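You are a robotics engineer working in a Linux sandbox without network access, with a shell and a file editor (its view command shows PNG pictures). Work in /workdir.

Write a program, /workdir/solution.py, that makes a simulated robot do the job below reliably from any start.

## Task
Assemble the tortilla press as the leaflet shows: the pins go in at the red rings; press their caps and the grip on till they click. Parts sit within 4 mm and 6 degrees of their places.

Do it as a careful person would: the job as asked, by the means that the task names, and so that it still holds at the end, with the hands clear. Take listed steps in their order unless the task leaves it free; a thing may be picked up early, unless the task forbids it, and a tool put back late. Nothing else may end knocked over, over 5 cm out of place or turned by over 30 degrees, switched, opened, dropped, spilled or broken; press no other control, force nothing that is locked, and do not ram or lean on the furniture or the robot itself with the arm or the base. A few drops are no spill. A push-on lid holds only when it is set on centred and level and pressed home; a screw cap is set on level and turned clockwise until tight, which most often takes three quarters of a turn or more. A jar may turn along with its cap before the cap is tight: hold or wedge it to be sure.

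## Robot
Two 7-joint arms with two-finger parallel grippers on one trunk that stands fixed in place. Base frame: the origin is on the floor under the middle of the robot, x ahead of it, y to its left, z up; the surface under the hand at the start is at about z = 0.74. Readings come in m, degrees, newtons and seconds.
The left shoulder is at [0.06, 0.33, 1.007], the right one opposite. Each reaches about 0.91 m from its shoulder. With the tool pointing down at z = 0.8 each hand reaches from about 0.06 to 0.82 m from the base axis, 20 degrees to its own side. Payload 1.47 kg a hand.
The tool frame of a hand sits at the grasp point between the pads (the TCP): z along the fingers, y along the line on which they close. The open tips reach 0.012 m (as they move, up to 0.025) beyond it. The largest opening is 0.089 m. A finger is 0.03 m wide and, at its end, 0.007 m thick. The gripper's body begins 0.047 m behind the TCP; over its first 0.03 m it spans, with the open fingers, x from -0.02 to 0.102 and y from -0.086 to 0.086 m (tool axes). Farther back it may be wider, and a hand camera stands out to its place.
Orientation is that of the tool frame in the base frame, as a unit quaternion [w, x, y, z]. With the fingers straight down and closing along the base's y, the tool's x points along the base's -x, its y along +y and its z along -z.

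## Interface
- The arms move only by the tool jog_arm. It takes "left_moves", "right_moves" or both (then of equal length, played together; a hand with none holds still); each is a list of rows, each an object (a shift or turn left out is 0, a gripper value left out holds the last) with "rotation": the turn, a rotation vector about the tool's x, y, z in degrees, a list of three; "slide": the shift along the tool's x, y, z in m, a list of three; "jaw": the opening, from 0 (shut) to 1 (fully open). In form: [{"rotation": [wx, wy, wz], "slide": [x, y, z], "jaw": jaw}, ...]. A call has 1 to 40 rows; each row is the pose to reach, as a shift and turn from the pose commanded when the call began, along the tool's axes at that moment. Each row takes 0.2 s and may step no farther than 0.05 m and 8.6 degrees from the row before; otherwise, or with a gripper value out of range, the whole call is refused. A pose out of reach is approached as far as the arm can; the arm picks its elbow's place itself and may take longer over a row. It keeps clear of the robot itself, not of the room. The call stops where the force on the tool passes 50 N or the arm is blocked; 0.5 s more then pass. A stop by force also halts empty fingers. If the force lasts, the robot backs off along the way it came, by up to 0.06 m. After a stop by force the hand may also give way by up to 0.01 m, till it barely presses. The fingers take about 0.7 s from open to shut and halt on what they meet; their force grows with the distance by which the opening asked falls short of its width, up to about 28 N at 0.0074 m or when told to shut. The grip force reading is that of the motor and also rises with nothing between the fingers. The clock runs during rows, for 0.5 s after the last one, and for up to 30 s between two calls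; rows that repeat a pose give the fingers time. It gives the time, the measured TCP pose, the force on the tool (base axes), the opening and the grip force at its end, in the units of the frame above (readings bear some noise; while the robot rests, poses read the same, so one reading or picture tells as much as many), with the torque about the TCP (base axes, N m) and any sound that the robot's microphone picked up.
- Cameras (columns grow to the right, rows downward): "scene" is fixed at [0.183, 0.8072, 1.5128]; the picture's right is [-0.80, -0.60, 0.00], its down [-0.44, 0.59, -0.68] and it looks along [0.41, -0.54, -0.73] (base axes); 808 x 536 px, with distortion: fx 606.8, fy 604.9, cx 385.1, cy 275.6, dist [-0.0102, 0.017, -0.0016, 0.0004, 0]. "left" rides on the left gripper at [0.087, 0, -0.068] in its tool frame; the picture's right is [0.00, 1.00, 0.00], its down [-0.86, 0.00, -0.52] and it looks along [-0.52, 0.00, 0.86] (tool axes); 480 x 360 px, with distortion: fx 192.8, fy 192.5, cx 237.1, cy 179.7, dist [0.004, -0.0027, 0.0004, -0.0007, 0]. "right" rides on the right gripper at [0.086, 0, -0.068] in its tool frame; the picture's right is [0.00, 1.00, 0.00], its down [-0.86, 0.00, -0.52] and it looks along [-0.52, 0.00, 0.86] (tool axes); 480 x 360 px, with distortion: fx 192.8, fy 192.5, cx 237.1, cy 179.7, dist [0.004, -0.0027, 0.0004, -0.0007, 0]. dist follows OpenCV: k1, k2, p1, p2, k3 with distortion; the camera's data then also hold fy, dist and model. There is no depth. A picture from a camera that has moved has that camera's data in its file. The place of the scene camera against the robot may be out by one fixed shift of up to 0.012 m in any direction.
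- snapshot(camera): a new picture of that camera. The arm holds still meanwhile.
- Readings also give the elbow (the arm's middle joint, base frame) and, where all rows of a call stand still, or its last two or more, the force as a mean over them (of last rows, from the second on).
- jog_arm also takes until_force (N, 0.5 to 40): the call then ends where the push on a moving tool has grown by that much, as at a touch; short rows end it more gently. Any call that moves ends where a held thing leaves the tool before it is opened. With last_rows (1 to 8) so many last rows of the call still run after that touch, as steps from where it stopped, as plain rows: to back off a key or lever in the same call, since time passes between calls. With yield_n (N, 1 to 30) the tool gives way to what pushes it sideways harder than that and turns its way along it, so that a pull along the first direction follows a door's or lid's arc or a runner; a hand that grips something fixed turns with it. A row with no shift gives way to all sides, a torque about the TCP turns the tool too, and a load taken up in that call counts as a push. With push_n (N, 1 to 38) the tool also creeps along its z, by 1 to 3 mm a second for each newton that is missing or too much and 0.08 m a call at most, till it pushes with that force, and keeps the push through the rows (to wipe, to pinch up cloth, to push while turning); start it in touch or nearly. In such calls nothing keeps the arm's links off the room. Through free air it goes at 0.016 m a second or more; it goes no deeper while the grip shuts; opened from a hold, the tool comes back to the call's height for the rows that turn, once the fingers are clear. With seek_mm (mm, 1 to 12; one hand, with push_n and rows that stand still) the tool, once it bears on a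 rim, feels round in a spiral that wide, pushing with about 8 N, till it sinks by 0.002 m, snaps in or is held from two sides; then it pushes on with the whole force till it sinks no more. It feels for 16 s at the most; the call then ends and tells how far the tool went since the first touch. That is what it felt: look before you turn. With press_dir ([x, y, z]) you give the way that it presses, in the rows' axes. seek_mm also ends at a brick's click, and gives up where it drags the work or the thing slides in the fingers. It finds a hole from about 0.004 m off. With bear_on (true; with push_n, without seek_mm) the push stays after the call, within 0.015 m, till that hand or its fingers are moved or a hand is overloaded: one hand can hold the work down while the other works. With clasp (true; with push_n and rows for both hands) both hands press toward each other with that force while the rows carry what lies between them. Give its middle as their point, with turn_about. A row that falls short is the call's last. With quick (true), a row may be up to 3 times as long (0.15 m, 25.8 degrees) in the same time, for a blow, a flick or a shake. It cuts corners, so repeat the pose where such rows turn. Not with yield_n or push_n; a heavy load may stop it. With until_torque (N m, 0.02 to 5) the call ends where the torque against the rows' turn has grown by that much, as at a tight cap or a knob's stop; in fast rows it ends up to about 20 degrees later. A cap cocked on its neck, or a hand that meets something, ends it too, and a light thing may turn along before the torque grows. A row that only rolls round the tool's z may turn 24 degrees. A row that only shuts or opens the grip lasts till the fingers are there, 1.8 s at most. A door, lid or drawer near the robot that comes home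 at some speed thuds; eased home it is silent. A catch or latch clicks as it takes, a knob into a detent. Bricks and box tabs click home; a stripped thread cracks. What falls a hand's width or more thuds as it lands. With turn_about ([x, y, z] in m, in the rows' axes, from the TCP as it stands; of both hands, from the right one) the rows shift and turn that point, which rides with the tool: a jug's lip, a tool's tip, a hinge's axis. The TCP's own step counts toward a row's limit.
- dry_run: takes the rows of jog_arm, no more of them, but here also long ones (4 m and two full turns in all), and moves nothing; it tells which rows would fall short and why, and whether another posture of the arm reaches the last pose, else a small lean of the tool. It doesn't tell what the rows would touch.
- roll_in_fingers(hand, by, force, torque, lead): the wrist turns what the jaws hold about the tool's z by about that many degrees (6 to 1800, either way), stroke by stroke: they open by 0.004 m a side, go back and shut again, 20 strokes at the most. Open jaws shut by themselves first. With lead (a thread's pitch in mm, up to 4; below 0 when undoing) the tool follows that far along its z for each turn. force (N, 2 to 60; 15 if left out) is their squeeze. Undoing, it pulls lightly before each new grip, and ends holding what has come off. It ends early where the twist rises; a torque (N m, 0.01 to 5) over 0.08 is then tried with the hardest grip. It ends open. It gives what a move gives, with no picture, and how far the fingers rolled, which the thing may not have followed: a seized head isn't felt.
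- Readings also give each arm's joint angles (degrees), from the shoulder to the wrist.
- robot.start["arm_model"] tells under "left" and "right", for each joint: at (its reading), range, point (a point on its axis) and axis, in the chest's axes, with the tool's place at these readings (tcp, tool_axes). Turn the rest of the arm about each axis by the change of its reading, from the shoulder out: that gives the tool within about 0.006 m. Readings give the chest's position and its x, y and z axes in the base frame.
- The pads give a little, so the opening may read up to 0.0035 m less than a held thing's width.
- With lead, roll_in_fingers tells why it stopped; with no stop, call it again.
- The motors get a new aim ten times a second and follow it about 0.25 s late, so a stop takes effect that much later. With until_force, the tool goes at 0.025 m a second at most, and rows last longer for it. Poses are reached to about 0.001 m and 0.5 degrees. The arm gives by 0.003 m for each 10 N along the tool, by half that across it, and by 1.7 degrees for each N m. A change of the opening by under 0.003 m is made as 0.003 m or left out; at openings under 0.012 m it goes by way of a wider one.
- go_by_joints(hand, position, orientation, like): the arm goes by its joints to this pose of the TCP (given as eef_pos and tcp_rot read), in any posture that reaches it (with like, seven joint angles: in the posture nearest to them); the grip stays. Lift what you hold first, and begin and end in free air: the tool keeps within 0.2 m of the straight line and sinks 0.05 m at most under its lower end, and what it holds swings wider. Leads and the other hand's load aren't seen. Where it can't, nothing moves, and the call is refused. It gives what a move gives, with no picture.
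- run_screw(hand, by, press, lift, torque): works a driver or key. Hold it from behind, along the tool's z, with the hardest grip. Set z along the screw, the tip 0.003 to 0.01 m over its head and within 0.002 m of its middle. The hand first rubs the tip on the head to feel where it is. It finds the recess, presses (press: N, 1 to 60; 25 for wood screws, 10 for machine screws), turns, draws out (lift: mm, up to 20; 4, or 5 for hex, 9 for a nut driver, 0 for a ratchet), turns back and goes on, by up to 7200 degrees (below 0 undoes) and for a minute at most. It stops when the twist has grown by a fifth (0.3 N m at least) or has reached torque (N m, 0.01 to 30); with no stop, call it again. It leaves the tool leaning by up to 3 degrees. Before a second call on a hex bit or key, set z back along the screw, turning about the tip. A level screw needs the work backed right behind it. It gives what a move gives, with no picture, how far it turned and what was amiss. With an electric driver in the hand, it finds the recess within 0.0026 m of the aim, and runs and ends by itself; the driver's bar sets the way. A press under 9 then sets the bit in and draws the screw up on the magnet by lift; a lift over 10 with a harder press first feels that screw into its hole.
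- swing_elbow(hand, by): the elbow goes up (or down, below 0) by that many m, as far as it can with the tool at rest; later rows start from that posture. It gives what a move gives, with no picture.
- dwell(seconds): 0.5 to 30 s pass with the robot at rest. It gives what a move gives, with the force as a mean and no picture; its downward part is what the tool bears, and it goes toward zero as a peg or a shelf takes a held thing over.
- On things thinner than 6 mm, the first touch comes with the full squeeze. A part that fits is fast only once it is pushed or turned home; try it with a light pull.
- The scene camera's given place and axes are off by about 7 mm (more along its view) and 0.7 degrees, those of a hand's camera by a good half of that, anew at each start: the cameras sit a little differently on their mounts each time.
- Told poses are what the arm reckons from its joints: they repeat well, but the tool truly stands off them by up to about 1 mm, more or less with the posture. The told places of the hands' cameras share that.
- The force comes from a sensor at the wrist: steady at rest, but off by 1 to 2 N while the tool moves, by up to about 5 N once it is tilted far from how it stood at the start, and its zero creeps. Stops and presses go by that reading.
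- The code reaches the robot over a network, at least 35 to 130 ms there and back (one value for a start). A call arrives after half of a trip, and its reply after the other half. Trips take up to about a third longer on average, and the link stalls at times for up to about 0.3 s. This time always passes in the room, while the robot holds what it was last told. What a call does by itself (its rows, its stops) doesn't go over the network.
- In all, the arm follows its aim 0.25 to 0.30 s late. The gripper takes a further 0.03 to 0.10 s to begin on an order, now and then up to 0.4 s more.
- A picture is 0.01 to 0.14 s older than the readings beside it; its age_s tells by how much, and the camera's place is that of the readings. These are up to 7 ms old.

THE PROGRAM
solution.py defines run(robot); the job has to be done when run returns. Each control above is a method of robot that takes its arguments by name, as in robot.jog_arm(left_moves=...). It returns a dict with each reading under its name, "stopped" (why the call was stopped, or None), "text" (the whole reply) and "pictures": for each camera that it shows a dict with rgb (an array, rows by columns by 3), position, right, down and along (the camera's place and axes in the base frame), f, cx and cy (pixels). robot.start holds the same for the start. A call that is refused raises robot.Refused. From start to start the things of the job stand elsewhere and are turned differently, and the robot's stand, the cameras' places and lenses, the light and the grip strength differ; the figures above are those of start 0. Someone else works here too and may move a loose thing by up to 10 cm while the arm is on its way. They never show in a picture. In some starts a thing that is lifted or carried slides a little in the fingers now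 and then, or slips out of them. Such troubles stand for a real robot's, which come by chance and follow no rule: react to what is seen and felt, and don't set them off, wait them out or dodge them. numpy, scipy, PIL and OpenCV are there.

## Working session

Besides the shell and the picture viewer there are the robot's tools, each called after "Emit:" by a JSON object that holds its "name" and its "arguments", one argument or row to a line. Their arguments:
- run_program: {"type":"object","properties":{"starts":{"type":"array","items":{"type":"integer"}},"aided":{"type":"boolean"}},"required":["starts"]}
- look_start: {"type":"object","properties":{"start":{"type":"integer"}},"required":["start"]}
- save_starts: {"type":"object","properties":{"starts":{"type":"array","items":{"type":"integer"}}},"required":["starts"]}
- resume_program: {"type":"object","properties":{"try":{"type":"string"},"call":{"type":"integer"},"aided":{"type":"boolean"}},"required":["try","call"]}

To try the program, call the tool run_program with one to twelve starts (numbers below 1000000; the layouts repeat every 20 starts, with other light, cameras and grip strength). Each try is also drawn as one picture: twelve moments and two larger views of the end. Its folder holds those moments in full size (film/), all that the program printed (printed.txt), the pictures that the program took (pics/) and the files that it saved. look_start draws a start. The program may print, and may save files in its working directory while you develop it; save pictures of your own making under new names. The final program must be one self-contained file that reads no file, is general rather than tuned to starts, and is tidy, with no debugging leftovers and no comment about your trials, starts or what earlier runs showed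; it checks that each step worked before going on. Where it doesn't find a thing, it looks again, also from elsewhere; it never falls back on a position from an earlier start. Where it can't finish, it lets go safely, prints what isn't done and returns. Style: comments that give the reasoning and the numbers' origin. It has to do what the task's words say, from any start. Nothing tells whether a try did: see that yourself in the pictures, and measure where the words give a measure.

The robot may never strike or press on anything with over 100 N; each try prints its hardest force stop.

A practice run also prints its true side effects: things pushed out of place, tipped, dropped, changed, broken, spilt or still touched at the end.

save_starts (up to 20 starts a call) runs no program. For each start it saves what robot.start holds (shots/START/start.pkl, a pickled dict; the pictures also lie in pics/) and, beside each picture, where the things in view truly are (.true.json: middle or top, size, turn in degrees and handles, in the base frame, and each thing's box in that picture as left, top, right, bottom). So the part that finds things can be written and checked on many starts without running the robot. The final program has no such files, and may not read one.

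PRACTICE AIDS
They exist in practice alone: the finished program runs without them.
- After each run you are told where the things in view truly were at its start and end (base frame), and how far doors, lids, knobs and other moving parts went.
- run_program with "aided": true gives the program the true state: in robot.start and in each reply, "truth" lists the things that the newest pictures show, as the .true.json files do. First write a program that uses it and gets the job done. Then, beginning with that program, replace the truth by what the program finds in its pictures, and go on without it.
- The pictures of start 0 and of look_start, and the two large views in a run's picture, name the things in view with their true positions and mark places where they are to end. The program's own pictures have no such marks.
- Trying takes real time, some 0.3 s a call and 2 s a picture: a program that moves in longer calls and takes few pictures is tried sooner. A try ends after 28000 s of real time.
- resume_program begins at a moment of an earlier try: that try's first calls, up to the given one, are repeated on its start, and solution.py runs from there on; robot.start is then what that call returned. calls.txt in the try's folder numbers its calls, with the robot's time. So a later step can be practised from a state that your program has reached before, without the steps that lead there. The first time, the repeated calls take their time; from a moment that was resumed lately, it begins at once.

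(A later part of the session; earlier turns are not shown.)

```bash
cd /workdir && cat src/c_vision.py
```

```text
# ------------------------------------------------------------------------------------------ vision

class Camera:
    """What has been learnt about one hand camera: its offset from the told place, and its colours."""

    def __init__(self):
        self.offset = np.eye(4)
        self.wood = np.zeros(3)


class View:
    """One picture, with the hands that were in the way when it was taken."""

    def __init__(self, picture, camera, opening, other_hand=None):
        self.camera = camera
        self.image = cv2.GaussianBlur(picture["rgb"].astype(np.float32), (0, 0), 0.6)
        axes = np.c_[picture["right"], picture["down"], picture["along"]]
        self.told = pose_of(picture["position"], Rotation.from_matrix(axes))
        self.tool = self.told @ inv(TOLD_MOUNT)
        self.focal = np.array([picture["f"], picture.get("fy", picture["f"])])
        self.centre = np.array([picture["cx"], picture["cy"]])
        self.distortion = picture.get("dist", (0,) * 5)
        self.hands = [(hand_shape(opening, False), self.tool)] + ([other_hand] if other_hand else [])
        self.height, self.width = self.image.shape[:2]

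    @property
    def pose(self):
        return self.told @ self.camera.offset

    @property
    def eye(self):
        return self.pose[:3, 3]

    def moved(self, tool, other_hands):
        """The same camera at another tool pose with the jaws open, to tell what it would show."""
        view = copy.copy(self)
        view.told, view.hands = tool @ TOLD_MOUNT, [(hand_shape(OPEN, False), tool)] + other_hands
        return view

    def pixels(self, points):
        local = carry(inv(self.pose), points)
        x, y = (np.clip(local[..., i] / np.maximum(local[..., 2], 1e-3), -2, 2) for i in (0, 1))
        k1, k2, p1, p2, k3 = self.distortion
        r2 = x * x + y * y
        radial = 1 + r2 * (k1 + r2 * (k2 + r2 * k3))
        return np.stack([x * radial + 2 * p1 * x * y + p2 * (r2 + 2 * x * x),
                         y * radial + p1 * (r2 + 2 * y * y) + 2 * p2 * x * y], -1) * self.focal + self.centre

    def shows(self, points, obstacles):
        """Which points are in the picture and not hidden; the gripper's body fills the last rows."""
        pixels = self.pixels(points)
        seen = ((pixels > 4) & (pixels < (self.width - 5, 0.89 * self.height))).all(-1)
        for (shape, pose), grown in [(h, 1.2 * MM) for h in self.hands] + [(o, 0) for o in obstacles]:
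            if seen.any():
                back = inv(pose)
                seen[seen] = ~shape.hides(carry(back, self.eye), carry(back, points[seen]), grown)
        return seen

    @cached_property
    def tints(self):
        """Log red/green, log green/blue and log green: a colour cast only adds a constant to them."""
        logs = np.log(self.image + 8)
        return np.dstack([logs[..., 0] - logs[..., 1], logs[..., 1] - logs[..., 2], logs[..., 1]])

    def likeness(self, colour, pixels):
        """How much the picture has the named colour at these pixels (0 to 1), against the bench's wood.

        The limits lie halfway between the values that the materials show under different lights.
        """
        red, yellow, bright = np.moveaxis(sample(self.tints, pixels) - self.camera.wood, -1, 0)
        not_green = ramp(red, -0.42, -0.3)
        grey = ramp(red + yellow, -0.1, -0.25) * not_green
        if colour == "wood":
            return ramp(np.abs(red), 0.12, 0.07) * ramp(np.abs(yellow), 0.14, 0.08) * ramp(bright, -0.9, -0.6)
        if colour == "tan":
            return ramp(yellow + 0.2 * np.maximum(bright, 0), 0.04, 0.1) * ramp(red - yellow, 0.1, 0.03)
        if colour == "brown":
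            return ramp(red - yellow / 2, 0.08, 0.17) * ramp(red - 2 * yellow, 0.8, 0.6)
        if colour == "red":
            return ramp(red - 2 * yellow, 0.5, 0.8)
        if colour == "dark":
            black = ramp(bright, -0.7, -1) * ramp(red, 0.1, 0)
            return np.maximum(grey * ramp(bright, 0.2, -0.05), black * not_green)
        if colour == "white":
            return grey * ramp(bright, 0.0, 0.15)
        if colour == "steel":
            return grey * ramp(bright, -1.3, -0.9)
        return grey


def sample(image, pixels, interpolation=cv2.INTER_LINEAR):
    pixels = pixels.astype(np.float32)
    return cv2.remap(image, pixels[..., 0], pixels[..., 1], interpolation, borderMode=cv2.BORDER_REPLICATE)


def scan_lines(view, points, tangents, reach):
    """Lines across model edges, `reach` pixels each way in half pixels.

    Also returns the edges' directions, and how far each moves along its line per metre of its point.
    """
    pixels = view.pixels(points)
    along = unit(view.pixels(points + tangents * 1e-4) - pixels)
    across = np.c_[-along[:, 1], along[:, 0]]
    rates = ((view.pixels(points + 1e-5 * np.eye(3)[:, None]) - pixels) * across).sum(2).T / 1e-5
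    return pixels[:, None] + np.arange(-reach, reach + 0.01, 0.5)[:, None] * across[:, None], along, rates


def edge_profiles(view, points, tangents, reach, by_hue=None):
    """The rates of some edges, and along each scan the contrast (0 if no edge) and the exact offset.

    Edges marked `by_hue` ignore brightness: the highlight on a steel shaft outshines its outline.
    """
    line, along, rates = scan_lines(view, points, tangents, reach + 1)
    profile = sum(sample(view.image, line + k * along[:, None], cv2.INTER_CUBIC) for k in (-1.3, 0, 1.3)) / 3
    if by_hue is not None:
        hue = 700 * profile[by_hue] / (profile[by_hue].sum(2, keepdims=True) + 30)
        profile[by_hue] = hue - hue.mean(2, keepdims=True)
    slope = norm(profile[:, 2:] - profile[:, :-2], axis=2)
    before, middle, after = slope[:, :-2], slope[:, 1:-1], slope[:, 2:]
    peak = (middle >= before) & (middle > after)
    between_steps = 0.25 * (before - after) / np.minimum(before - 2 * middle + after, -1e-6)
    return rates, peak * middle, np.arange(-reach, reach + 0.01, 0.5) + peak * between_steps


def nearest_edges(contrast, exact, reach):
    """Pick one edge from each scan: any clear one will do, so contrast counts little above 25."""
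    merit = np.minimum(contrast, 25 + 0.1 * contrast) * np.exp(-(exact / reach) ** 2)
    best = np.arange(len(merit)), merit.argmax(1)
    return exact[best], contrast[best]


def visible_edges(view, shape, pose, obstacles, creases=True):
    """Indices of the outline and crease points that the view shows, about 3 pixels apart or more."""
    rays = carry(inv(pose), view.eye) - shape.points
    toward = unit(rays)
    a, b = (toward * shape.normal_a).sum(1), (toward * shape.normal_b).sum(1)
    edge = ((a > 0) != (b > 0)) | (creases & shape.sharp & (np.minimum(a, b) > 0.15))
    length = shape.lengths * norm(np.cross(toward, shape.tangents), axis=1) * view.focal[0] / norm(rays, axis=1)
    index = np.flatnonzero(edge & (shape.rank < length / 3))
    lifted = shape.points[index] + 1.5 * MM * toward[index]  # so that an edge does not hide itself
    return index[view.shows(carry(pose, lifted), [(shape, pose)] + obstacles)]


def scan_part(view, part, pose, index, reach):
    """The scans across a part's edges, with their rates by the part's pose and the camera's offset."""
    local = part.shape.points[index]
    points = carry(pose, local)
    tangents = part.shape.tangents[index] @ pose[:3, :3].T
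    rates, *scans = edge_profiles(view, points, tangents, reach, part.kind.steel[index])
    in_part, in_camera = rates @ pose[:3, :3], rates @ view.pose[:3, :3]
    by_pose = np.c_[in_part, np.cross(local, in_part)]
    by_camera = -np.c_[in_camera, np.cross(carry(inv(view.pose), points), in_camera)]
    return scans, by_pose, by_camera


def colour_steps(view, part, pose, index, reach):
    """Along each scan, how much more of the part's colour lies just inside than just outside."""
    shape, turn = part.shape, pose[:3, :3].T
    line, _, rates = scan_lines(view, carry(pose, shape.points[index]), shape.tangents[index] @ turn, reach + 2)
    colour = np.where(part.kind.steel[index, None], *(view.likeness(c, line) for c in ("steel", part.kind.colour)))
    colour = cv2.blur(colour.astype(np.float32), (5, 1))
    outward = np.sign((rates * ((shape.normal_a + shape.normal_b)[index] @ turn)).sum(1))
    return (colour[:, :-8] - colour[:, 8:]) * outward[:, None]


def in_place(offsets, contrast, reach):
    """1 for a clear edge just where the model has it, less for faint ones and for outliers."""
    return ramp(contrast, 3, 13) / (1 + (offsets / (0.3 * reach)) ** 2) ** 2


def edge_equations(view, part, pose, index, reach):
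    """Residuals, weights and rates for a least-squares step."""
    scans, by_pose, by_camera = scan_part(view, part, pose, index, reach)
    offsets, contrast = nearest_edges(*scans, reach)
    # Edges are good to 0.4 pixel, but the errors along one part are worth only some 60 independent ones.
    weights = in_place(offsets, contrast, reach) / 0.4 ** 2 * min(1, 60 / len(index))
    return offsets, weights, by_pose, by_camera


def spread(pose, about, millimetres, degrees):
    """A pose's likely errors along and round the axes of `about`, as six columns in its own axes."""
    relative = inv(pose) @ about
    turn, place = relative[:3, :3], relative[:3, 3]
    adjoint = np.block([[turn, np.cross(place, turn.T).T], [np.zeros((3, 3)), turn]])
    return adjoint * np.r_[np.multiply(millimetres, MM), np.radians(degrees)]


def on_level(pose):
    """The spread for a part that lies on something level: free to slide and turn, not to tip."""
    return spread(pose, frame(*pose[:3, 3]), (9, 9, 0.3), (0.1, 0.1, 7))


def vote_pose(part, pose, errors, view, obstacles):
    """Try a grid over the three largest of the `errors`, and take the pose with most edges in place."""
    for scale in (1, 0.25):
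        index = visible_edges(view, part.shape, pose, obstacles)
        if len(index) < 8:
            break
        index = index[::len(index) // 150 + 1]
        effect = scan_part(view, part, pose, index, 1)[1] @ errors * scale
        loosest = np.argsort(np.abs(effect).mean(0))[3:]
        grid = box(*[np.linspace(-1000, 1000, 13)] * 3)
        moves = grid @ effect[:, loosest].T
        reach = int(min(np.abs(moves).max(), 50)) + 2
        contrast = scan_part(view, part, pose, index, reach)[0][0]
        width = max(1.5, np.abs(effect[:, loosest]).mean() / 4)  # in half pixels; bridges the grid's steps
        votes = cv2.GaussianBlur(ramp(contrast, 5, 20).astype(np.float32), (0, 1), width) * 2.5 * width
        votes = np.minimum(votes, 1) ** 2
        rim = np.isin(index, visible_edges(view, part.shape, pose, obstacles, creases=False))
        votes += rim[:, None] * colour_steps(view, part, pose, index, reach)
        slots = np.clip((2 * (moves + reach)).round().astype(int), 0, votes.shape[1] - 1)
        # By their leverage, the few points on a bar's ends get as much say as the many on its sides.
        effect = effect[:, loosest]
        say = (effect @ inv(effect.T @ effect + 0.25 * np.eye(3)) * effect).sum(1) / 3
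        score = votes[np.arange(len(index)), slots] @ say - 0.01 * (grid ** 2).sum(1)
        pose = pose @ twist(errors[:, loosest] @ grid[score.argmax()] * scale)
    return pose


def fit_pose(part, start, errors, views, obstacles):
    """Move the model from `start` until its edges lie on those in the views: vote, then Gauss-Newton."""
    prior = inv(errors @ errors.T)
    pose = vote_pose(part, start, errors, views[0], obstacles)
    for round_, reach in enumerate((3, 3, 2, 1.5, 1.5)):
        if round_ % 3 == 0:
            shown = [visible_edges(view, part.shape, pose, obstacles) for view in views]
        matrix, vector = prior.copy(), -prior @ untwist(inv(start) @ pose)
        for view, index in zip(views, shown):
            if len(index):
                offsets, weights, rates, _ = edge_equations(view, part, pose, index, reach)
                matrix += rates.T @ (rates * weights[:, None])
                vector += rates.T @ (weights * offsets)
        pose = pose @ twist(np.linalg.solve(matrix, vector))
    return pose


def agreement(part, pose, views, obstacles):
    """How well the views bear out a pose (0 to 1): edges in place, times colour in place.

    The long edges of a bar still fit when it has slid along itself, so the edges that fix x and
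    those that fix y are counted apart, and the worse of the two has half the say.
    """
    hits, shares, colours = [], [], []
    for view in views:
        index = visible_edges(view, part.shape, pose, obstacles, creases=False)  # in shade, creases vanish
        if len(index):
            scans, rates, _ = scan_part(view, part, pose, index, 3)
            offsets, contrast = nearest_edges(*scans, 3)
            # A steel shaft mirrors the bench along its sides, and so looks up to a pixel slimmer.
            hits.append(in_place(offsets / (1 + part.kind.steel[index]), contrast, 3))
            shares.append(unit(rates[:, :3])[:, :2] ** 2)
        inside = carry(pose, part.kind.inside)
        inside = inside[view.shows(inside, obstacles)]
        if len(inside):
            pixels = view.pixels(inside)[None]
            # In some lights the tan parts can hardly be told from the bench.
            woody = 0.45 * view.likeness("wood", pixels) * (part.kind.colour == "tan")
            colours.append(np.maximum(view.likeness(part.kind.colour, pixels), woody)[0])
    if not colours or sum(map(len, hits)) < 8:
        return 0.0
    hits, shares = np.concatenate(hits), np.vstack(shares)
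    worse = ((hits @ shares + hits.mean()) / (shares.sum(0) + 1)).min()
    return float(np.sqrt(hits.mean() * worse) * ramp(np.concatenate(colours).mean(), 0.15, 0.6))


def bore_shade(part, pose, view, obstacles):
    """How much darker than its rim the middle of the front face is (log ratio), or None if it is hidden."""
    half, diameter = part.kind.bore
    middle, rim = (carry(pose, rod([(half, size)], 12)) for size in (0.45 * diameter, diameter + 4))
    if unit(carry(inv(pose), view.eye))[0] < 0.35 or view.shows(np.vstack([middle, rim]), obstacles).mean() < 0.8:
        return None
    grey = view.image.mean(2)
    inner, outer = (np.median(sample(grey, view.pixels(points)[None])) for points in (middle, rim))
    return float(np.log((outer + 4) / (inner + 4)))


def calibrate_on_fingers(views):
    """Shift a camera until the outline of its own open fingers is where the pictures have it.

    The told place is several millimetres out. The fingers are black, so the brightest value of each
    pixel over all views gives them the best contrast.
    """
    view, camera = views[0], views[0].camera
    image, view.image = view.image, np.max([v.image for v in views], axis=0)
    x, y, tip = PAD_HALF_WIDTH, OPEN / MM / 2 - 0.1, 10.7  # the rounded tip looks 1.3 mm short
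    back = y + PAD_THICKNESS
    lines = (((-x, y, tip - 3), (-x, y, tip - 33), 14, (0, -1, 0)),
             ((3 - x, y, tip), (x - 5, y, tip), 8, (0, -1, 0)),
             ((x, y + 2.5, tip), (x, back - 1.5, tip), 4, (0, 0, 1)),
             ((x, back, tip - 2), (x, back, tip - 11), 6, (0, 1, 0)))
    rows = np.array([np.array([point * MM, unit(np.subtract(end, start)), outward]) * (1, k, 1)
                     for k in (1, -1) for start, end, count, outward in lines
                     for point in np.linspace(start, end, count)])
    points = carry(view.tool, rows[:, 0])
    tangents, outward = (rows[:, i] @ view.tool[:3, :3].T for i in (1, 2))
    pixels = view.pixels(points)
    across = unit(view.pixels(points + tangents * 1e-4) - pixels)[:, ::-1] * (-1, 1)
    across *= np.sign(((view.pixels(points + outward * 1e-4) - pixels) * across).sum(1))[:, None]
    # First a plain search over 16 mm each way, for dark inside the outline and bright outside.
    shifts = box(*[np.linspace(-16, 16, 27)] * 3)
    moved = view.pixels(points - shifts[:, None] @ view.pose[:3, :3].T)
    shade = cv2.GaussianBlur(np.log(view.image.mean(2) + 20), (0, 0), 1.2)
    step = np.clip(sample(shade, moved + 1.5 * across) - sample(shade, moved - 1.5 * across), -0.5, 0.5)
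    camera.offset = camera.offset @ frame(*shifts[step.mean(1).argmax()])
    for reach in (3, 2, 1.5, 1.5):
        rates, *scans = edge_profiles(view, points, tangents, reach)
        offsets, contrast = nearest_edges(*scans, reach)
        weights = (contrast > 12) / (1 + (offsets / (0.3 * reach)) ** 2)
        shift = np.linalg.lstsq(-rates @ view.pose[:3, :3] * weights[:, None], offsets * weights, rcond=None)
        camera.offset = camera.offset @ frame(*shift[0])
    view.image = image


def calibrate_on_parts(parts, views):
    """Fit the cameras' offsets and the parts' poses to all the views at once.

    The fingers have fixed where each camera sees its TCP, to under a millimetre; what is left is
    mainly a turn about that point, which the task puts at some tenths of a degree.
    """
    cameras = list({id(view.camera): view.camera for view in views}.values())
    starts = [part.pose for part in parts] + [camera.offset for camera in cameras]
    spreads = [on_level(part.pose) for part in parts]
    spreads += [spread(TOLD_MOUNT, np.eye(4), (0.3,) * 3, (0.5,) * 3) for _ in cameras]
    priors = [inv(errors @ errors.T) for errors in spreads]
    poses = list(starts)
    for reach in (7, 6, 5, 4, 3, 3, 2, 2, 1.5):
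        matrix, vector = np.zeros((6 * len(poses),) * 2), np.zeros(6 * len(poses))
        for k, (start, pose, prior) in enumerate(zip(starts, poses, priors)):
            matrix[6 * k:6 * k + 6, 6 * k:6 * k + 6] = prior
            vector[6 * k:6 * k + 6] = -prior @ untwist(inv(start) @ pose)
        for view, (k, part) in itertools.product(views, enumerate(parts)):
            index = visible_edges(view, part.shape, part.pose, [(p.shape, p.pose) for p in parts if p != part])
            if len(index):
                offsets, weights, *rates = edge_equations(view, part, part.pose, index, reach)
                c = len(parts) + cameras.index(view.camera)
                slots, rates = np.r_[6 * k:6 * k + 6, 6 * c:6 * c + 6], np.hstack(rates)
                matrix[np.ix_(slots, slots)] += rates.T @ (rates * weights[:, None])
                vector[slots] += rates.T @ (weights * offsets)
        poses = [pose @ twist(step) for pose, step in zip(poses, np.linalg.solve(matrix, vector).reshape(-1, 6))]
        for part, pose in zip(parts, poses):
            part.pose = pose
        for camera, pose in zip(cameras, poses[len(parts):]):
            camera.offset = pose


# A plan of all that the arms can reach, for the search: rows run along x, columns along y.
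CELL = 2.5 * MM
PLAN = np.dstack(np.meshgrid(np.arange(0.25, 1.05, CELL), np.arange(-0.55, 0.8, CELL), indexing="ij"))


def cell_of(points):
    return (points[..., :2] - PLAN[0, 0]) / CELL


def read_plan(layer, points):
    cells = np.clip(cell_of(points).round().astype(int), 0, np.subtract(PLAN.shape[:2], 1))
    return layer[cells[..., 0], cells[..., 1]]


def plan_view(views, colour, heights, covers=()):
    """The views' likeness to a colour (or with None their tints), laid on a surface of given heights.

    Hands and the (shape, pose) `covers` are left out. Near, steep views count most. Returns the
    mean and where there is one.
    """
    points = np.dstack([PLAN, np.broadcast_to(heights, PLAN.shape[:2])])
    total = weight = 0
    for view in views:
        valid = np.zeros((view.height, view.width), np.uint8)
        valid[2:int(0.89 * view.height), 2:-2] = 1
        for shape, pose in view.hands + list(covers):
            for solid in shape.solids:
                corners = carry(pose, solid)
                if carry(inv(view.pose), corners)[:, 2].min() > 0.01:
                    cv2.fillConvexPoly(valid, cv2.convexHull(view.pixels(corners).astype(np.int32)), 0)
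        valid = cv2.erode(valid, np.ones((5, 5), np.uint8))
        pixels = view.pixels(points)
        share = sample(valid, pixels, cv2.INTER_NEAREST) / norm(points - view.eye, axis=2) ** 3
        layer = view.likeness(colour, pixels) if colour else sample(view.tints, pixels)
        total = total + share[..., None] * np.atleast_3d(layer)
        weight = weight + share
    return np.squeeze(total / np.maximum(weight, 1e-9)[..., None]).astype(np.float32), weight > 0


def learn_wood(views):
    """Take the bench's colour in one camera: the median of the warm tints that cover most of it."""
    tints, seen = plan_view(views, None, BENCH)
    tints = tints[seen & (PLAN[..., 0] > 0.4) & (PLAN[..., 0] < 0.8)]
    warm = (tints[:, 0] > 0.08) & (tints[:, 0] < 0.35) & (tints[:, 1] > 0.15) & (tints[:, 1] < 0.5)
    views[0].camera.wood = np.median(tints[warm & (tints[:, 2] > 4)], axis=0).astype(np.float32)


def outline_matches(layer, rectangles, allowed, count):
    """The best (score, cell, yaw) for an outline: the colour inside it, less that in a band round it."""
    corners = [box((x0, x1), (y0, y1), (0,)) for x0, x1, y0, y1 in rectangles]
    radius = norm(np.vstack(corners), axis=1).max()
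    half = int(radius / CELL) + 6
    best, best_yaw = np.full(layer.shape, -1, np.float32), np.zeros(layer.shape)
    for yaw in np.arange(0, 360, 4 if radius > 0.05 else 10):
        inner = np.zeros((2 * half + 1,) * 2, np.uint8)
        for rectangle in corners:
            cells = carry(frame(yaw=yaw), rectangle)[:, 1::-1] / CELL + half
            cv2.fillConvexPoly(inner, cv2.convexHull((16 * cells).astype(np.int32)), 1, shift=4)
        band = cv2.dilate(inner, np.ones((9, 9), np.uint8)) - inner
        score = cv2.filter2D(layer, -1, (inner / inner.sum() - band / band.sum()).astype(np.float32))
        best_yaw[score > best] = yaw
        best = np.maximum(best, score)
    best[~allowed] = -1
    matches = []
    for _ in range(count):
        cell = np.unravel_index(best.argmax(), best.shape)
        if best[cell] > 0.15:
            matches.append((best[cell], cell, best_yaw[cell]))
        best[norm(PLAN - PLAN[cell], axis=2) < max(0.02, radius / 4)] = -1
    return matches
```

```bash
cd /workdir && cat src/d_world.py; cat dev/lg.sh; cat dev/rec.py; ls runs | tail -15; ls runs/015_start74
```

```text
# ------------------------------------------------------------------------------------------- world

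# In a good view a true pose reaches an agreement of 0.5 to 0.9, and a false one seldom passes 0.35.
# A grazing view past the fingers gives less, and can only bear out a pose that is already known.
SURE, CONVINCING, FAIR = 0.55, 0.4, 0.25
PLAIN = 0.12  # signs for a part's front: a nose or a bore in view gives over 0.2, and chance under 0.1


class World:
    """Where everything is, as far as the pictures have shown it."""

    def __init__(self):
        pin, cap = pin_kind(), cap_kind()
        self.base, self.lid = Part("base", base_kind()), Part("lid", lid_kind())
        self.lever, self.grip = Part("lever", lever_kind()), Part("grip", grip_kind())
        self.pins, self.caps = [Part("pin", pin) for _ in "12"], [Part("cap", cap) for _ in "12"]
        self.parts = [self.base, self.lid, self.lever, self.grip, *self.pins, *self.caps]
        self.rest = Part("pin rest", rest_kind())
        self.mounted = []  # what rides on the base
        self.room = [(Shape([box((200, 1200), (-800, 1000), (-50, 0))], spacing=1), frame(z=BENCH))]
        self.inland = self.bare = None  # distances from the bench's edge, and from all that is not wood

    def things(self, *without):
        """The (shape, pose) of the parts and the pin rest, as far as they are known."""
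        return [(part.shape, part.pose) for part in self.parts + [self.rest]
                if part.pose is not None and part not in without]

    def obstacles(self, *without):
        return self.things(*without) + self.room

    def map_room(self, views):
        """Find the bench top and the leaflet that stands on it."""
        def hull_of(mask, share=1.0):
            """The hull of the largest patch, and of those with at least that share of its area."""
            mask = cv2.morphologyEx(mask.astype(np.uint8), cv2.MORPH_OPEN, np.ones((5, 5), np.uint8))
            patches = cv2.findContours(mask, cv2.RETR_EXTERNAL, cv2.CHAIN_APPROX_SIMPLE)[0]
            large = [p for p in patches if cv2.contourArea(p) >= share * max(map(cv2.contourArea, patches))]
            return cv2.convexHull(np.vstack(large)) if large else None

        def depth_in(mask):
            return cv2.distanceTransform(np.pad(mask, 1), cv2.DIST_L2, 5)[1:-1, 1:-1] * CELL

        wood = plan_view(views, "wood", BENCH)[0] > 0.5
        bench = hull_of(wood, 0.15)  # the base may cut the bare wood in two
        if bench is None:
            raise Setback("the bench is not to be seen")
        top = cv2.fillConvexPoly(np.zeros(PLAN.shape[:2], np.uint8), bench, 1)
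        # A pipe runs up the back wall and stands 0.08 m into the bench: keep in front of that.
        wall = PLAN[bench[:, 0, 1].max(), 0, 0] - 0.085
        self.room[1:] = [(Shape([box((0, 300), (-800, 1000), (0, 800))], spacing=1), frame(wall, 0, BENCH))]
        sheet = hull_of((plan_view(views, "white", BENCH)[0] > 0.5) & (PLAN[..., 0] > wall - 0.3))
        if sheet is not None:
            # The leaflet's foot is the longest side of the white patch that faces the robot.
            ends = cv2.approxPolyDP(sheet, 2, True)[:, 0, ::-1] * CELL + PLAN[0, 0]
            sides = [(a, b) for a, b in zip(ends, np.roll(ends, 1, axis=0))
                     if abs(b[0] - a[0]) < 0.6 * abs(b[1] - a[1]) and a[0] + b[0] < 2 * ends[:, 0].mean()]
            if sides:
                a, b = sorted(max(sides, key=lambda side: norm(side[1] - side[0])), key=lambda end: end[1])
                half = norm(b - a) / MM / 2
                span = (min(-half, half - 420) if half < 180 else -half) - 10, max(half, 420 - half) + 10
                # It is an A3 sheet, 265 mm high, that leans back by at least 100 mm.
                wedge = np.vstack([box((0, 250), span, (0,)), box((100, 130), span, (270,))])
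                pose = frame(*(a + b) / 2, BENCH, heading(b - a) - 90)
                self.room.append((Shape([wedge], spacing=0.02), pose))
        points = np.dstack([PLAN, np.full(PLAN.shape[:2], BENCH + 0.002)])
        for shape, pose in self.room[1:]:
            top[shape.distance(carry(inv(pose), points)) < 0] = 0
        self.inland = depth_in(top)
        self.bare = depth_in(top & cv2.medianBlur(wood.astype(np.uint8), 9))  # the median drops plank joints

    def relief(self, part):
        """The height of what a part could lie on, over the plan."""
        heights = np.full(PLAN.shape[:2], BENCH, np.float32)
        solids = [carry(other.pose, solid) for other in (self.base, self.lid, self.lever)
                  if other.pose is not None and other is not part and not other.hand
                  for solid in other.shape.solids]
        for solid in sorted(solids, key=lambda corners: corners[:, 2].max()):
            outline = cv2.convexHull(cell_of(solid)[:, ::-1].round().astype(np.int32))
            cv2.fillConvexPoly(heights, outline, float(solid[:, 2].max()))
        return heights

    def riders(self, part, pose):
        """The parts that would go along with `part` to a new pose, and where they would be."""
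        if part is not self.base:
            return {}
        return {rider: pose @ inv(part.pose) @ rider.pose for rider in self.mounted if not rider.hand}

    def put(self, part, pose):
        for moved, its_pose in {part: pose, **self.riders(part, pose)}.items():
            moved.pose, moved.last_place = its_pose, its_pose[:2, 3]

    def nose_fit(self, part, pose, views):
        """How well the nose alone agrees; the whole of a part fits nearly as well the wrong way round."""
        kind = part.kind
        return agreement(kind.nose, pose, views, self.things(part) + [(kind.body, pose)]) if kind.nose else 0.0

    def best_fit(self, part, guesses, views, errors=on_level, count=3):
        """Fit from each guess, in the `count` views that show it best; the best (agreement, pose)."""
        results = [(0.0, 0.0, None)]
        for guess in guesses:
            riders = self.riders(part, guess)
            others = self.things(part, *riders) + [(rider.shape, pose) for rider, pose in riders.items()]
            inside = carry(guess, part.kind.inside)
            worth = [view.shows(inside, others).mean() ** 2 / norm(view.eye - guess[:3, 3]) for view in views]
            chosen = [views[k] for k in np.argsort(worth)[::-1][:count] if worth[k] > 0]
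            if chosen:
                pose = fit_pose(part, guess, errors(guess), chosen, others)
                fit = agreement(part, pose, chosen, others)
                bonus = 0.5 * self.nose_fit(part, pose, views) if len(guesses) > 1 else 0
                results.append((fit + bonus, fit, pose))
        return max(results, key=lambda result: result[0])[1:]

    def refit(self, part, guess, views, firm, loose):
        """Fit with small errors, unless the views plainly say that the part has shifted by large ones."""
        near = self.best_fit(part, [guess], views, lambda _: firm)
        far = self.best_fit(part, [guess], views, lambda _: loose) if near[0] < SURE else near
        if far[1] is not None and far[0] < SURE and apart(guess, far[1])[0] > 4 * MM:  # it may be farther still
            far = max(far, self.best_fit(part, [far[1]], views, lambda _: loose), key=lambda result: result[0])
        return far if far[0] > max(near[0] + 0.08, FAIR) else near

    def search(self, part, views, count=3, least=CONVINCING):
        """Find a loose part anywhere on the bench, with at least that agreement. Returns whether it was found."""
        kind, family = part.kind, {"grey": "dark"}
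        outlines, colour = kind.outlines, kind.colour
        if part is self.base and self.lid in self.mounted:  # the lid hides the base's plate
            outlines, colour = [([np.eye(4)], PLATE_TOP + 17, self.lid.kind.outlines[0][2])], "tan"
        others = [other for other in self.parts if other is not part and other.pose is not None
                  and not (part is self.base and other in self.mounted)]
        alike = [(other.shape, other.pose) for other in others
                 if family.get(other.kind.colour, other.kind.colour) == family.get(colour, colour)]
        relief = self.relief(part) if part is not self.base else np.full(PLAN.shape[:2], BENCH)
        candidates = []
        for rests, height, rectangles in outlines:
            layer = plan_view(views, colour, relief + height * MM, alike)[0]
            for score, cell, yaw in outline_matches(layer, rectangles, self.inland > 0.005, 8):
                # Other kits lie about at the far ends of the bench; this one is laid out round its base.
                stray = 0 if self.base.pose is None else ramp(norm(PLAN[cell] - self.base.pose[:2, 3]), 0.42, 0.55)
                guesses = [frame(*PLAN[cell], relief[cell], yaw + turn) @ rest
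                           for turn in kind.turns for rest in (rests if part.fallen else rests[:1])]
                candidates.append((score * (1 - 0.3 * stray), 0.25 * stray, guesses))
        best, found, leading = least, None, 0
        for score, doubt, guesses in sorted(candidates, key=lambda candidate: -candidate[0]):
            if score < leading * (0.85 if best > SURE else 0.6):
                break
            fit, pose = self.best_fit(part, guesses, views, count=count)
            fit -= doubt
            middle = carry(pose, part.kind.inside.mean(0)) if fit > best else None
            if fit > best and all(other.shape.distance(carry(inv(other.pose), middle)) > 0 for other in others):
                best, found, leading = fit, pose, score
        if found is not None:
            self.put(part, found)
            part.front_known = part in self.pins
        return found is not None

    def recognise(self, part, views):
        """Measure a loose part where it is thought to be, or else search the views for it."""
        fit, pose = self.best_fit(part, [] if part.pose is None else [part.pose], views)
        unmoved = fit > FAIR and apart(part.pose, pose)[0] < 4 * MM
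        front_known = part.front_known
        if fit < SURE and self.search(part, views, least=max(CONVINCING, fit + 0.1)):
            # From above, a cap may fit better turned a quarter; the low views that found its bore know better.
            if not (unmoved and front_known and part in self.caps and apart(part.pose, pose)[0] < 4 * MM):
                return True
            part.front_known = True
        if fit > CONVINCING or unmoved:
            self.put(part, pose)
        return fit > CONVINCING or unmoved

    def fit_fallen(self, part, views):
        """Measure a part that may lie high or tilted, and return the agreement.

        The first view places it, and the others add the depth.
        """
        def in_depth(pose):
            middle = carry(pose, part.kind.inside.mean(0))
            about = pose_of(middle, Rotation.align_vectors([unit(views[0].eye - middle)], [UP])[0])
            return spread(pose, about, (1, 1, 25), (15, 15, 1))

        others = self.things(part)
        pose = best = part.pose
        fit = agreement(part, pose, views, others)
        for view in views[1:] * 2:
            for first, errors in ((view, in_depth), (views[0], on_level)):
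                pose = fit_pose(part, pose, errors(pose), sorted(views, key=lambda v: v is not first), others)
                new_fit = agreement(part, pose, views, others)
                if new_fit > fit + 0.04:
                    fit, best = new_fit, pose
        self.put(part, best)
        return fit

    def front_signs(self, part, view):
        """Fit a part both ways round. Returns the agreement, both poses, and the signs for the first (+).

        The lid is told by its tongue and the lever by its peg. A cap or the grip has a chamfer at its
        rear, and a shade at its front: 0.9 or more in a cap's bore, about 0.4 in the grip's, and under
        0.25 on a closed end. A cap is as wide as it is long, so other headings are tried for it too.
        """
        turns = (0, 45, -45, 90) if part in self.caps else (0,)
        fit, pose = self.best_fit(part, [part.pose @ frame(yaw=turn) for turn in turns], [view])
        turned_fit, turned = self.best_fit(part, [] if pose is None else [pose @ frame(yaw=180)], [view])
        if max(fit, turned_fit) < CONVINCING or turned is None:
            return 0.0, None, None, 0.0
        if part.kind.nose:
            signs = self.nose_fit(part, pose, [view]) - self.nose_fit(part, turned, [view])
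        else:
            shade = bore_shade(part, pose, view, self.things(part))
            signs = fit - turned_fit + (0 if shade is None else shade / 2 - 0.15)
        return max(fit, turned_fit), pose, turned, signs

    def take_stock(self, views):
        """Measure or find all loose parts, and the pin rest."""
        for part in self.parts:
            if part not in self.mounted and not part.hand:
                self.recognise(part, views)
        # The rest lies under the middle of a pin's shaft, 27 mm to one side.
        guesses = [frame(*carry(pin.pose, np.array([55, side, 0]) * MM)[:2], BENCH, heading(pin.pose[:, 0]))
                   for pin in self.pins if pin.pose is not None and pin not in self.mounted and not pin.hand
                   for side in (27, -27)]
        fit, pose = self.best_fit(self.rest, guesses, views)
        if fit > FAIR or self.rest.pose is None:
            self.rest.pose = pose
#!/bin/bash
# lg.sh dir from_pattern [lines] [width]
sed -n "/$2/,\$p" runs/$1/log.txt | grep -v "go_by" | sed 's/stopped in row \([0-9]*\) ([a-z]* hand): the force on the tool changed by as much as was asked.*/TOUCH \1/; s/ el\[.*\] *$//; s/, /,/g; s/   */ /g' | head -${3:-80} | cut -c1-${4:-150}

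# ---- development recorder (not part of the final program)
import pickle as _pk, time as _tm, traceback as _tb, zlib as _zl, builtins as _bi
_F=None
def _log(*a): _F.write(' '.join(map(str,a))+'\n'); _F.flush()
def print(*a): _bi.print(f'#{len(_R.log)}',*a); _log('PRINT',*a)
def _d(T):
    sp,l=spin_and_lean(T); return f'{(T[:3,3]*1000).round(1).tolist()} {sp:.0f}/{norm(l):.0f}'
class _Rec:
    def __init__(s,robot): s.r=robot; s.start=robot.start; s.Refused=robot.Refused; s.log=[]; s.fits=[]; s.n=0
    def __getattr__(s,name):
        def call(**k):
            try: r=getattr(s.r,name)(**k)
            except s.Refused as e: s.log.append((name,k,'REFUSED '+str(e))); print('   REFUSED',name,e); raise
            s.log.append((name,k,r)); n=len(s.log)
            if name=='dry_run':
                if 'every row is in reach' not in r['text']: _log('  #',n,'dry',r['text'][-300:].replace('\n',' '))
            elif name=='snapshot': _log('  #',n,'snap',k['camera'])
            else:
                extra=[l for l in r['text'].split('\n') if l and not l.startswith(('time_s','left_','right_','chest','left joints','right joints'))]
                hs=[h for h in SIDE if h+'_moves' in k or k.get('hand')==h]; o=''
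                for h in hs:
                    w,x,y,z=r[h+'_tcp_rot']; T=pose_of(r[h+'_eef_pos'],Rotation.from_quat([x,y,z,w]))
                    o+=f" {h[0].upper()} {_d(T)} w{r[h+'_width']*1000:.1f} F{r.get(h+'_mean force',r[h+'_force'])}"+(f" el{np.round(r[h+'_elbow'],2).tolist()}" if 'until_force' not in k and len(hs)==1 else '')
                _log('  #',n,f"t{r.get('time_s'):.0f}",name.replace('jog_arm','jog'),k.get('until_force',''),o,' | '.join(extra)[:230])
            return r
        return call
def _hook(cls,name,after=None,before=None):
    f=getattr(cls,name)
    def g(self,*a,**k):
        if before: before(self,*a,**k)
        r=f(self,*a,**k)
        if after: after(self,r,*a,**k)
        return r
    setattr(cls,name,g)
def _view(self,r,*a,**k): r.n=len(_R.log)
_hook(Handler,'view_of',_view)
def _fit(self,r,part,guesses,views,*a,**k):
    if r[1] is None: return
    _R.fits.append((len(_R.log),[v.n for v in views],[v.camera.offset for v in views],part.name,r[0],r[1],guesses[0]))
    if len(views)<5:
        d=untwist(inv(guesses[0])@r[1]); _log(f'      fit {part.name} {r[0]:.2f}',(d[:3]*1000).round(1).tolist(),np.degrees(d[3:]).round(1).tolist())
_hook(World,'best_fit',_fit)
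def _save(self,seat):
    w=self.world
    st=dict(call=len(_R.log),step=self.seats.index(seat),parts=[(p.pose,p.front_known) for p in w.parts+[w.rest]],mounted=[w.parts.index(p) for p in w.mounted],
            cams={h:(c.offset,c.wood) for h,c in self.cameras.items()},room=[(sh.solids,T) for sh,T in w.room],inland=(w.inland*1000).clip(0,255).astype(np.uint8),bare=(w.bare*1000).clip(0,255).astype(np.uint8))
    _pk.dump(st,open(f"state{st['step']}.pkl",'wb'))
def _state(self,tag):
    _log(tag,' '.join(f"{p.name}{(p.pose[:3,3]*1000).round().astype(int).tolist()}/{heading(p.pose[:,0]):.0f}" if p.pose is not None else p.name+'?' for p in self.world.parts))
_hook(Handler,'survey',lambda self,r:_state(self,'SURVEY'))
_hook(Assembly,'attempt',lambda self,r,seat:_log('DONE',seat.name,np.round(np.multiply(seat.misfit(),(1000,1000,1)),1)),lambda self,seat:(_log('STEP',seat.name),_save(self,seat)) if not seat.tries else None)
_hook(Planner,'first_leg',lambda self,r,part,goal:r[0] and _log(' PLAN',part.name,r[0][0],_d(part.pose@r[0][1]),'->',_d(r[0][3]@r[0][1]),'final' if r[1] else 'stage'))
_hook(Assembly,'sight',lambda self,r,seat,v:_log('    sight',np.round(np.multiply(seat.misfit(),(1000,1000,1)),1).tolist()))
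_hook(Assembly,'line_up',lambda self,r,seat:_log('    line_up',np.round(r*1000,1).tolist()))
_hook(Assembly,'advance',lambda self,r,*a:_log('    short',round(r*1000,1)))
for _n in ('guide','press','finish','examine'): _hook(Assembly,_n,None,lambda self,seat,*a,_n=_n:_log(' '+_n.upper(),np.round(np.multiply(seat.misfit(),(1000,1000,1)),1).tolist()))
for _n in ('locate','find_front','pick','lay_down','drag_clear'): _hook(Handler,_n,None,lambda self,part,*a,_n=_n:_log(' '+_n.upper(),part.name))
_hook(World,'front_signs',lambda self,r,*a:_log('      signs',round(r[0],2),round(r[3],2)))
_hook(World,'take_stock',None,lambda self,v:_log(' STOCK'))
_run=run
def run(robot):
    global _R,_F
    _F=open('log.txt','w'); _R=_Rec(robot); t=_tm.time()
    try: (_experiment if '_experiment' in globals() else _run)(_R)
    except Exception: print(_tb.format_exc())
    finally:
        print('calls',len(_R.log),'real',round(_tm.time()-t),'cpu',round(_tm.process_time()))
        open('rec.pkl','wb').write(_zl.compress(_pk.dumps((dict(robot.start),_R.log)),1))
        _pk.dump(_R.fits,open('fits.pkl','wb'))
_hook(Assembly,'skew',lambda self,r:_log('  SKEW',round(r*1000,1),[round(float((inv(self.world.base.pose)@p.pose)[0,3])*1000,1) for p in (self.world.lid,self.world.lever,self.world.grip)]))
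_hook(Assembly,'straighten',None,lambda self:_log('STEP straighten'))
def _e(T): return f"{(T[:3,3]*1000).round(1).tolist()} ypr {Rotation.from_matrix(T[:3,:3]).as_euler('ZYX',degrees=True).round().tolist()}"
_hook(World,'fit_fallen',lambda self,r,p,v:_log('  FALLEN after',_e(p.pose),round(agreement(p,p.pose,v,self.things(p)),2)),lambda self,p,v:_log('  FALLEN before',_e(p.pose),round(agreement(p,p.pose,v,self.things(p)),2)))
014_start62
014_start63
014_start64
015_start68
015_start69
015_start70
015_start71
015_start72
015_start73
015_start74
015_start75
015_start76
015_start77
015_start78
015_start79
calls.txt
film
film.png
fits.pkl
log.txt
pics
printed.txt
rec.pkl
solution.py
state0.pkl
state1.pkl
state2.pkl
state3.pkl
```

```bash
cd /workdir && cat runs/015_start74/printed.txt; dev/lg.sh 015_start74 "STEP lever" 200 170 | grep -v "fit " | head -120
```

```text
#201 lever: the lever slipped out of the fingers
#219 lever: the lever is not to be found
#266 lever: the lever is not to be found
#315 lever: there is no way to take the lever
#315 lever: there is no way to take the lever
#338 lever: there is no way to take the lever
#338 lever: there is no way to take the lever
#338 lever: there is no way to take the lever
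#341 Not done: lever, lever's pin, lever's pin's cap, grip
#341 calls 341 real 1576 cpu 86
STEP lever
 FIND_FRONT lever
 # 168 t416 jog 10.0 R [421.2,166.1,899.3] 150/20 w88.8 F[0.23,-0.03,-0.02] 
 # 170 t419 jog R [661.6,31.7,901.2] 150/20 w88.8 F[0.45,-0.04,0.15]
 # 171 t421 jog 10.0 R [661.9,31.6,882.5] 150/20 w88.8 F[0.24,0.03,0.04] 
 # 172 snap right
 signs 0.87 0.63
 PLAN lever left [704.8,7.9,773.0] -176/30 -> [490.0,521.9,773.3] -90/30 stage
 PICK lever
 # 173 t423 jog 10.0 R [662.0,31.4,898.9] 150/20 w88.8 F[0.12,0.02,-0.09] 
 # 175 t429 jog R [400.3,-520.5,999.5] -130/0 w88.8 F[-0.08,-0.15,0.03]
 # 178 t436 jog L [681.6,6.3,903.1] -176/30 w44.8 F[-1.25,0.08,-1.16]
 # 179 t440 jog 10.0 L [682.5,6.5,812.0] -176/30 w44.8 F[-1.57,0.23,-1.1] 
 # 180 snap left
 # 181 t443 jog 10.0 L [705.1,7.2,773.6] -176/30 w44.8 F[-1.48,0.16,-1.22] 
 # 182 t445 jog L [705.0,7.1,773.6] -176/30 w36.0 F[-1.67,0.18,-1.03]
 LAY_DOWN lever
 # 183 t451 jog 10.0 L [704.8,6.7,908.4] -176/30 w36.0 F[-1.59,0.21,-2.26] 
 # 185 t456 jog L [490.9,523.1,910.2] -90/30 w36.0 F[-1.15,1.66,-0.36]
 # 186 t462 jog 10.0 L [489.7,522.1,803.4] -90/30 w36.0 F[-1.04,1.27,-0.14] 
 # 187 snap left
 # 188 t464 jog 4.0 L [491.0,520.5,778.3] -90/31 w36.0 F[-1.0,1.47,-0.04] 
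 # 189 t465 jog L [490.9,520.4,778.2] -90/31 w40.4 F[-1.11,1.57,0.85]
 # 190 t468 jog 10.0 L [490.9,497.1,816.5] -90/31 w40.4 F[-1.27,1.51,0.84] 
 PLAN lever left [490.0,533.0,770.3] 90/0 -> [650.7,174.7,847.5] 174/0 final
 PICK lever
 # 191 t473 jog 10.0 L [491.0,496.8,903.3] -90/31 w40.4 F[-1.21,1.5,0.87] 
 # 193 t480 jog L [489.6,528.0,900.6] 117/4 w44.4 F[-0.87,0.13,-0.19]
 # 194 t482 jog L [490.6,533.2,898.7] 90/0 w44.4 F[-0.73,-0.2,-0.39]
 # 195 t486 jog 10.0 L [490.0,533.0,815.3] 90/0 w44.4 F[-0.7,-0.07,-0.39] 
 # 196 snap left
 # 197 t489 jog 10.0 L [490.6,533.1,770.5] 90/0 w44.4 F[-0.95,-0.01,-0.38] 
 # 198 t490 jog L [490.6,533.2,770.7] 90/0 w36.0 F[-0.94,0.06,-0.07]
 # 199 t497 jog 10.0 L [490.7,533.4,905.4] 90/0 w36.0 F[-0.86,-0.11,-1.54] 
 # 201 t501 jog L [649.3,176.0,908.2] 174/0 w0.0 F[-0.7,-0.1,-0.2] el[0.25,0.29,1.23] stopped in row 16 (left hand): the held thing left the tool; the commanded pose is n
PRINT lever: the lever slipped out of the fingers
 LOCATE lever
 # 203 t505 jog L [640.3,149.5,919.2] 150/20 w88.8 F[-1.45,0.13,-0.84]
 # 204 snap left
 # 206 t511 jog L [576.7,205.8,932.5] -150/20 w88.8 F[-0.97,-0.52,-1.51]
 # 207 snap left
 # 209 t516 jog L [667.9,158.6,907.9] -180/20 w88.8 F[-1.04,0.4,-0.86]
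 # 210 snap left
 # 212 t522 jog L [692.4,134.8,918.0] 120/40 w88.8 F[-1.76,0.33,-1.27]
 # 213 t524 jog 10.0 L [691.6,135.7,885.0] 120/40 w88.8 F[-1.57,0.43,-1.11] 
 # 214 snap left
 # 215 t526 jog 10.0 L [691.9,136.1,918.6] 120/40 w88.8 F[-1.58,0.38,-1.43] 
 # 217 t534 jog L [718.0,185.0,903.7] -90/20 w88.8 F[-1.17,0.13,-0.85]
 # 218 t535 jog 10.0 L [717.1,185.2,897.7] -90/20 w88.8 F[-1.15,0.22,-0.82] 
 # 219 snap left
 FALLEN before [727.1,172.4,767.4] ypr [-113.0,0.0,-0.0] 0.02
 FALLEN after [727.1,172.4,767.4] ypr [-113.0,0.0,-0.0] 0.02
PRINT lever: the lever is not to be found
 # 220 t536 jog 10.0 L [717.8,185.5,904.1] -90/20 w88.8 F[-1.29,0.22,-0.81] 
 # 222 t544 jog L [642.5,379.6,961.6] 106/5 w88.8 F[-0.85,0.13,-0.38]
 # 223 t546 jog L [620.5,439.7,979.7] 55/0 w88.8 F[-0.65,0.04,-0.24]
 # 224 snap left
 # 226 t551 jog L [600.0,360.1,981.0] 145/0 w88.8 F[-0.68,0.11,-0.08]
 # 227 snap left
 # 229 t555 jog L [580.6,310.9,980.4] -125/0 w88.8 F[-0.64,0.16,-0.2]
 # 230 snap left
 # 232 t561 jog L [400.9,520.2,1000.7] 130/0 w88.8 F[-0.63,0.25,-0.26]
 # 235 t566 jog R [619.7,-159.8,979.5] -55/0 w88.8 F[0.13,0.23,-0.02]
 # 236 snap right
 # 238 t570 jog R [640.5,-159.8,979.5] -145/0 w88.8 F[0.0,0.06,-0.2]
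 # 239 snap right
 # 241 t575 jog R [580.3,-89.5,979.8] 125/0 w88.8 F[0.01,0.05,-0.24]
 # 242 snap right
 STOCK
 LOCATE lever
 # 244 t587 jog R [398.8,-519.0,1000.2] -130/0 w88.8 F[-0.1,-0.11,-0.17]
 # 247 t593 jog L [711.5,167.6,920.7] 120/20 w88.8 F[-0.64,-0.37,-1.36]
 # 248 snap left
 # 250 t598 jog L [647.5,219.0,927.9] 180/20 w88.8 F[-1.13,-0.35,-1.41]
 # 251 snap left
 # 253 t603 jog L [497.5,-19.0,904.9] 150/0 w88.8 F[-0.8,-0.01,-0.3]
 # 254 snap left
 # 256 t609 jog L [494.4,-67.7,904.5] 90/20 w88.8 F[-1.25,0.28,-0.68]
 # 257 t611 jog 10.0 L [493.7,-67.7,868.9] 90/20 w88.8 F[-1.27,0.36,-0.86] 
 # 258 snap left
 # 259 t614 jog 10.0 L [493.7,-68.6,904.7] 90/20 w88.8 F[-1.4,0.51,-0.86] 
 # 261 t620 jog L [400.5,521.0,999.6] 130/0 w88.8 F[-0.85,0.47,-0.41]
 # 264 t626 jog R [480.3,-17.5,903.9] -60/20 w88.8 F[0.04,0.3,0.0]
 # 265 t629 jog 10.0 R [481.3,-18.3,864.7] -60/20 w88.8 F[-0.03,0.02,0.06] 
 # 266 snap right
 FALLEN before [535.1,-6.4,740.0] ypr [180.0,0.0,-0.0] 0.09
 FALLEN after [534.5,-5.5,719.8] ypr [180.0,6.0,1.0] 0.18
PRINT lever: the lever is not to be found
 LOCATE lever
 # 267 t637 jog 10.0 R [481.8,-17.9,903.8] -60/20 w88.8 F[-0.27,0.17,0.08] 
 # 269 t640 jog R [534.5,-39.1,947.1] -90/0 w88.8 F[-0.15,0.07,0.1]
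 # 270 snap right
 # 272 t644 jog R [517.5,-99.2,924.9] -120/20 w88.8 F[-0.24,-0.1,0.11]
 # 273 snap right
 # 275 t649 jog R [400.6,-519.7,1000.6] -130/0 w88.8 F[-0.22,-0.15,0.13]
 # 278 t654 jog L [620.0,319.6,980.5] 125/0 w88.8 F[-0.36,0.02,-0.08]
 # 279 snap left
 # 281 t658 jog L [600.2,240.9,979.6] -145/0 w88.8 F[-0.55,0.31,-0.01]
 # 282 snap left
 # 284 t662 jog L [580.6,190.3,980.5] -55/0 w88.8 F[-0.63,0.22,0.03]
 # 285 snap left
 # 287 t670 jog L [400.9,519.9,1001.3] 130/0 w88.8 F[-0.57,0.22,-0.07]
 # 290 t676 jog R [619.1,-40.0,980.4] -125/0 w88.8 F[0.14,0.14,0.23]
 # 291 snap right
 # 293 t680 jog R [640.6,-40.2,980.3] 145/0 w88.8 F[0.04,0.13,0.25]
 # 294 snap right
 # 296 t685 jog R [580.4,30.8,979.8] 55/0 w88.8 F[0.1,0.08,0.21]
 # 297 snap right
 # 299 t694 jog R [450.0,-368.7,994.2] -178/0 w88.8 F[0.07,-0.04,0.2]
 # 300 t697 jog R [400.0,-519.6,1000.3] -130/0 w88.8 F[0.25,-0.12,0.15]
 # 303 t704 jog L [589.5,741.2,898.3] -120/20 w88.8 F[-0.54,1.3,1.09]
 # 304 t706 jog 10.0 L [588.9,741.7,886.8] -120/20 w88.8 F[-0.82,1.34,1.13] 
 # 305 snap left
 # 306 t710 jog 10.0 L [589.3,741.9,899.6] -120/20 w88.8 F[-0.95,1.32,0.93] 
 # 308 t712 jog L [529.9,729.8,902.2] -120/40 w88.8 F[-1.71,1.71,0.83]
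 # 309 t716 jog 10.0 L [529.0,729.5,846.3] -120/40 w88.8 F[-1.64,1.83,0.75] 
 # 310 snap left
 # 311 t719 jog 10.0 L [529.0,728.9,902.6] -120/40 w88.8 F[-1.63,1.88,0.52] 
 # 313 t723 jog L [568.1,821.9,904.5] -60/20 w88.8 F[-1.23,1.15,0.41]
 # 314 t725 jog 10.0 L [568.7,820.9,876.4] -60/20 w88.8 F[-1.13,1.19,0.56] 
```

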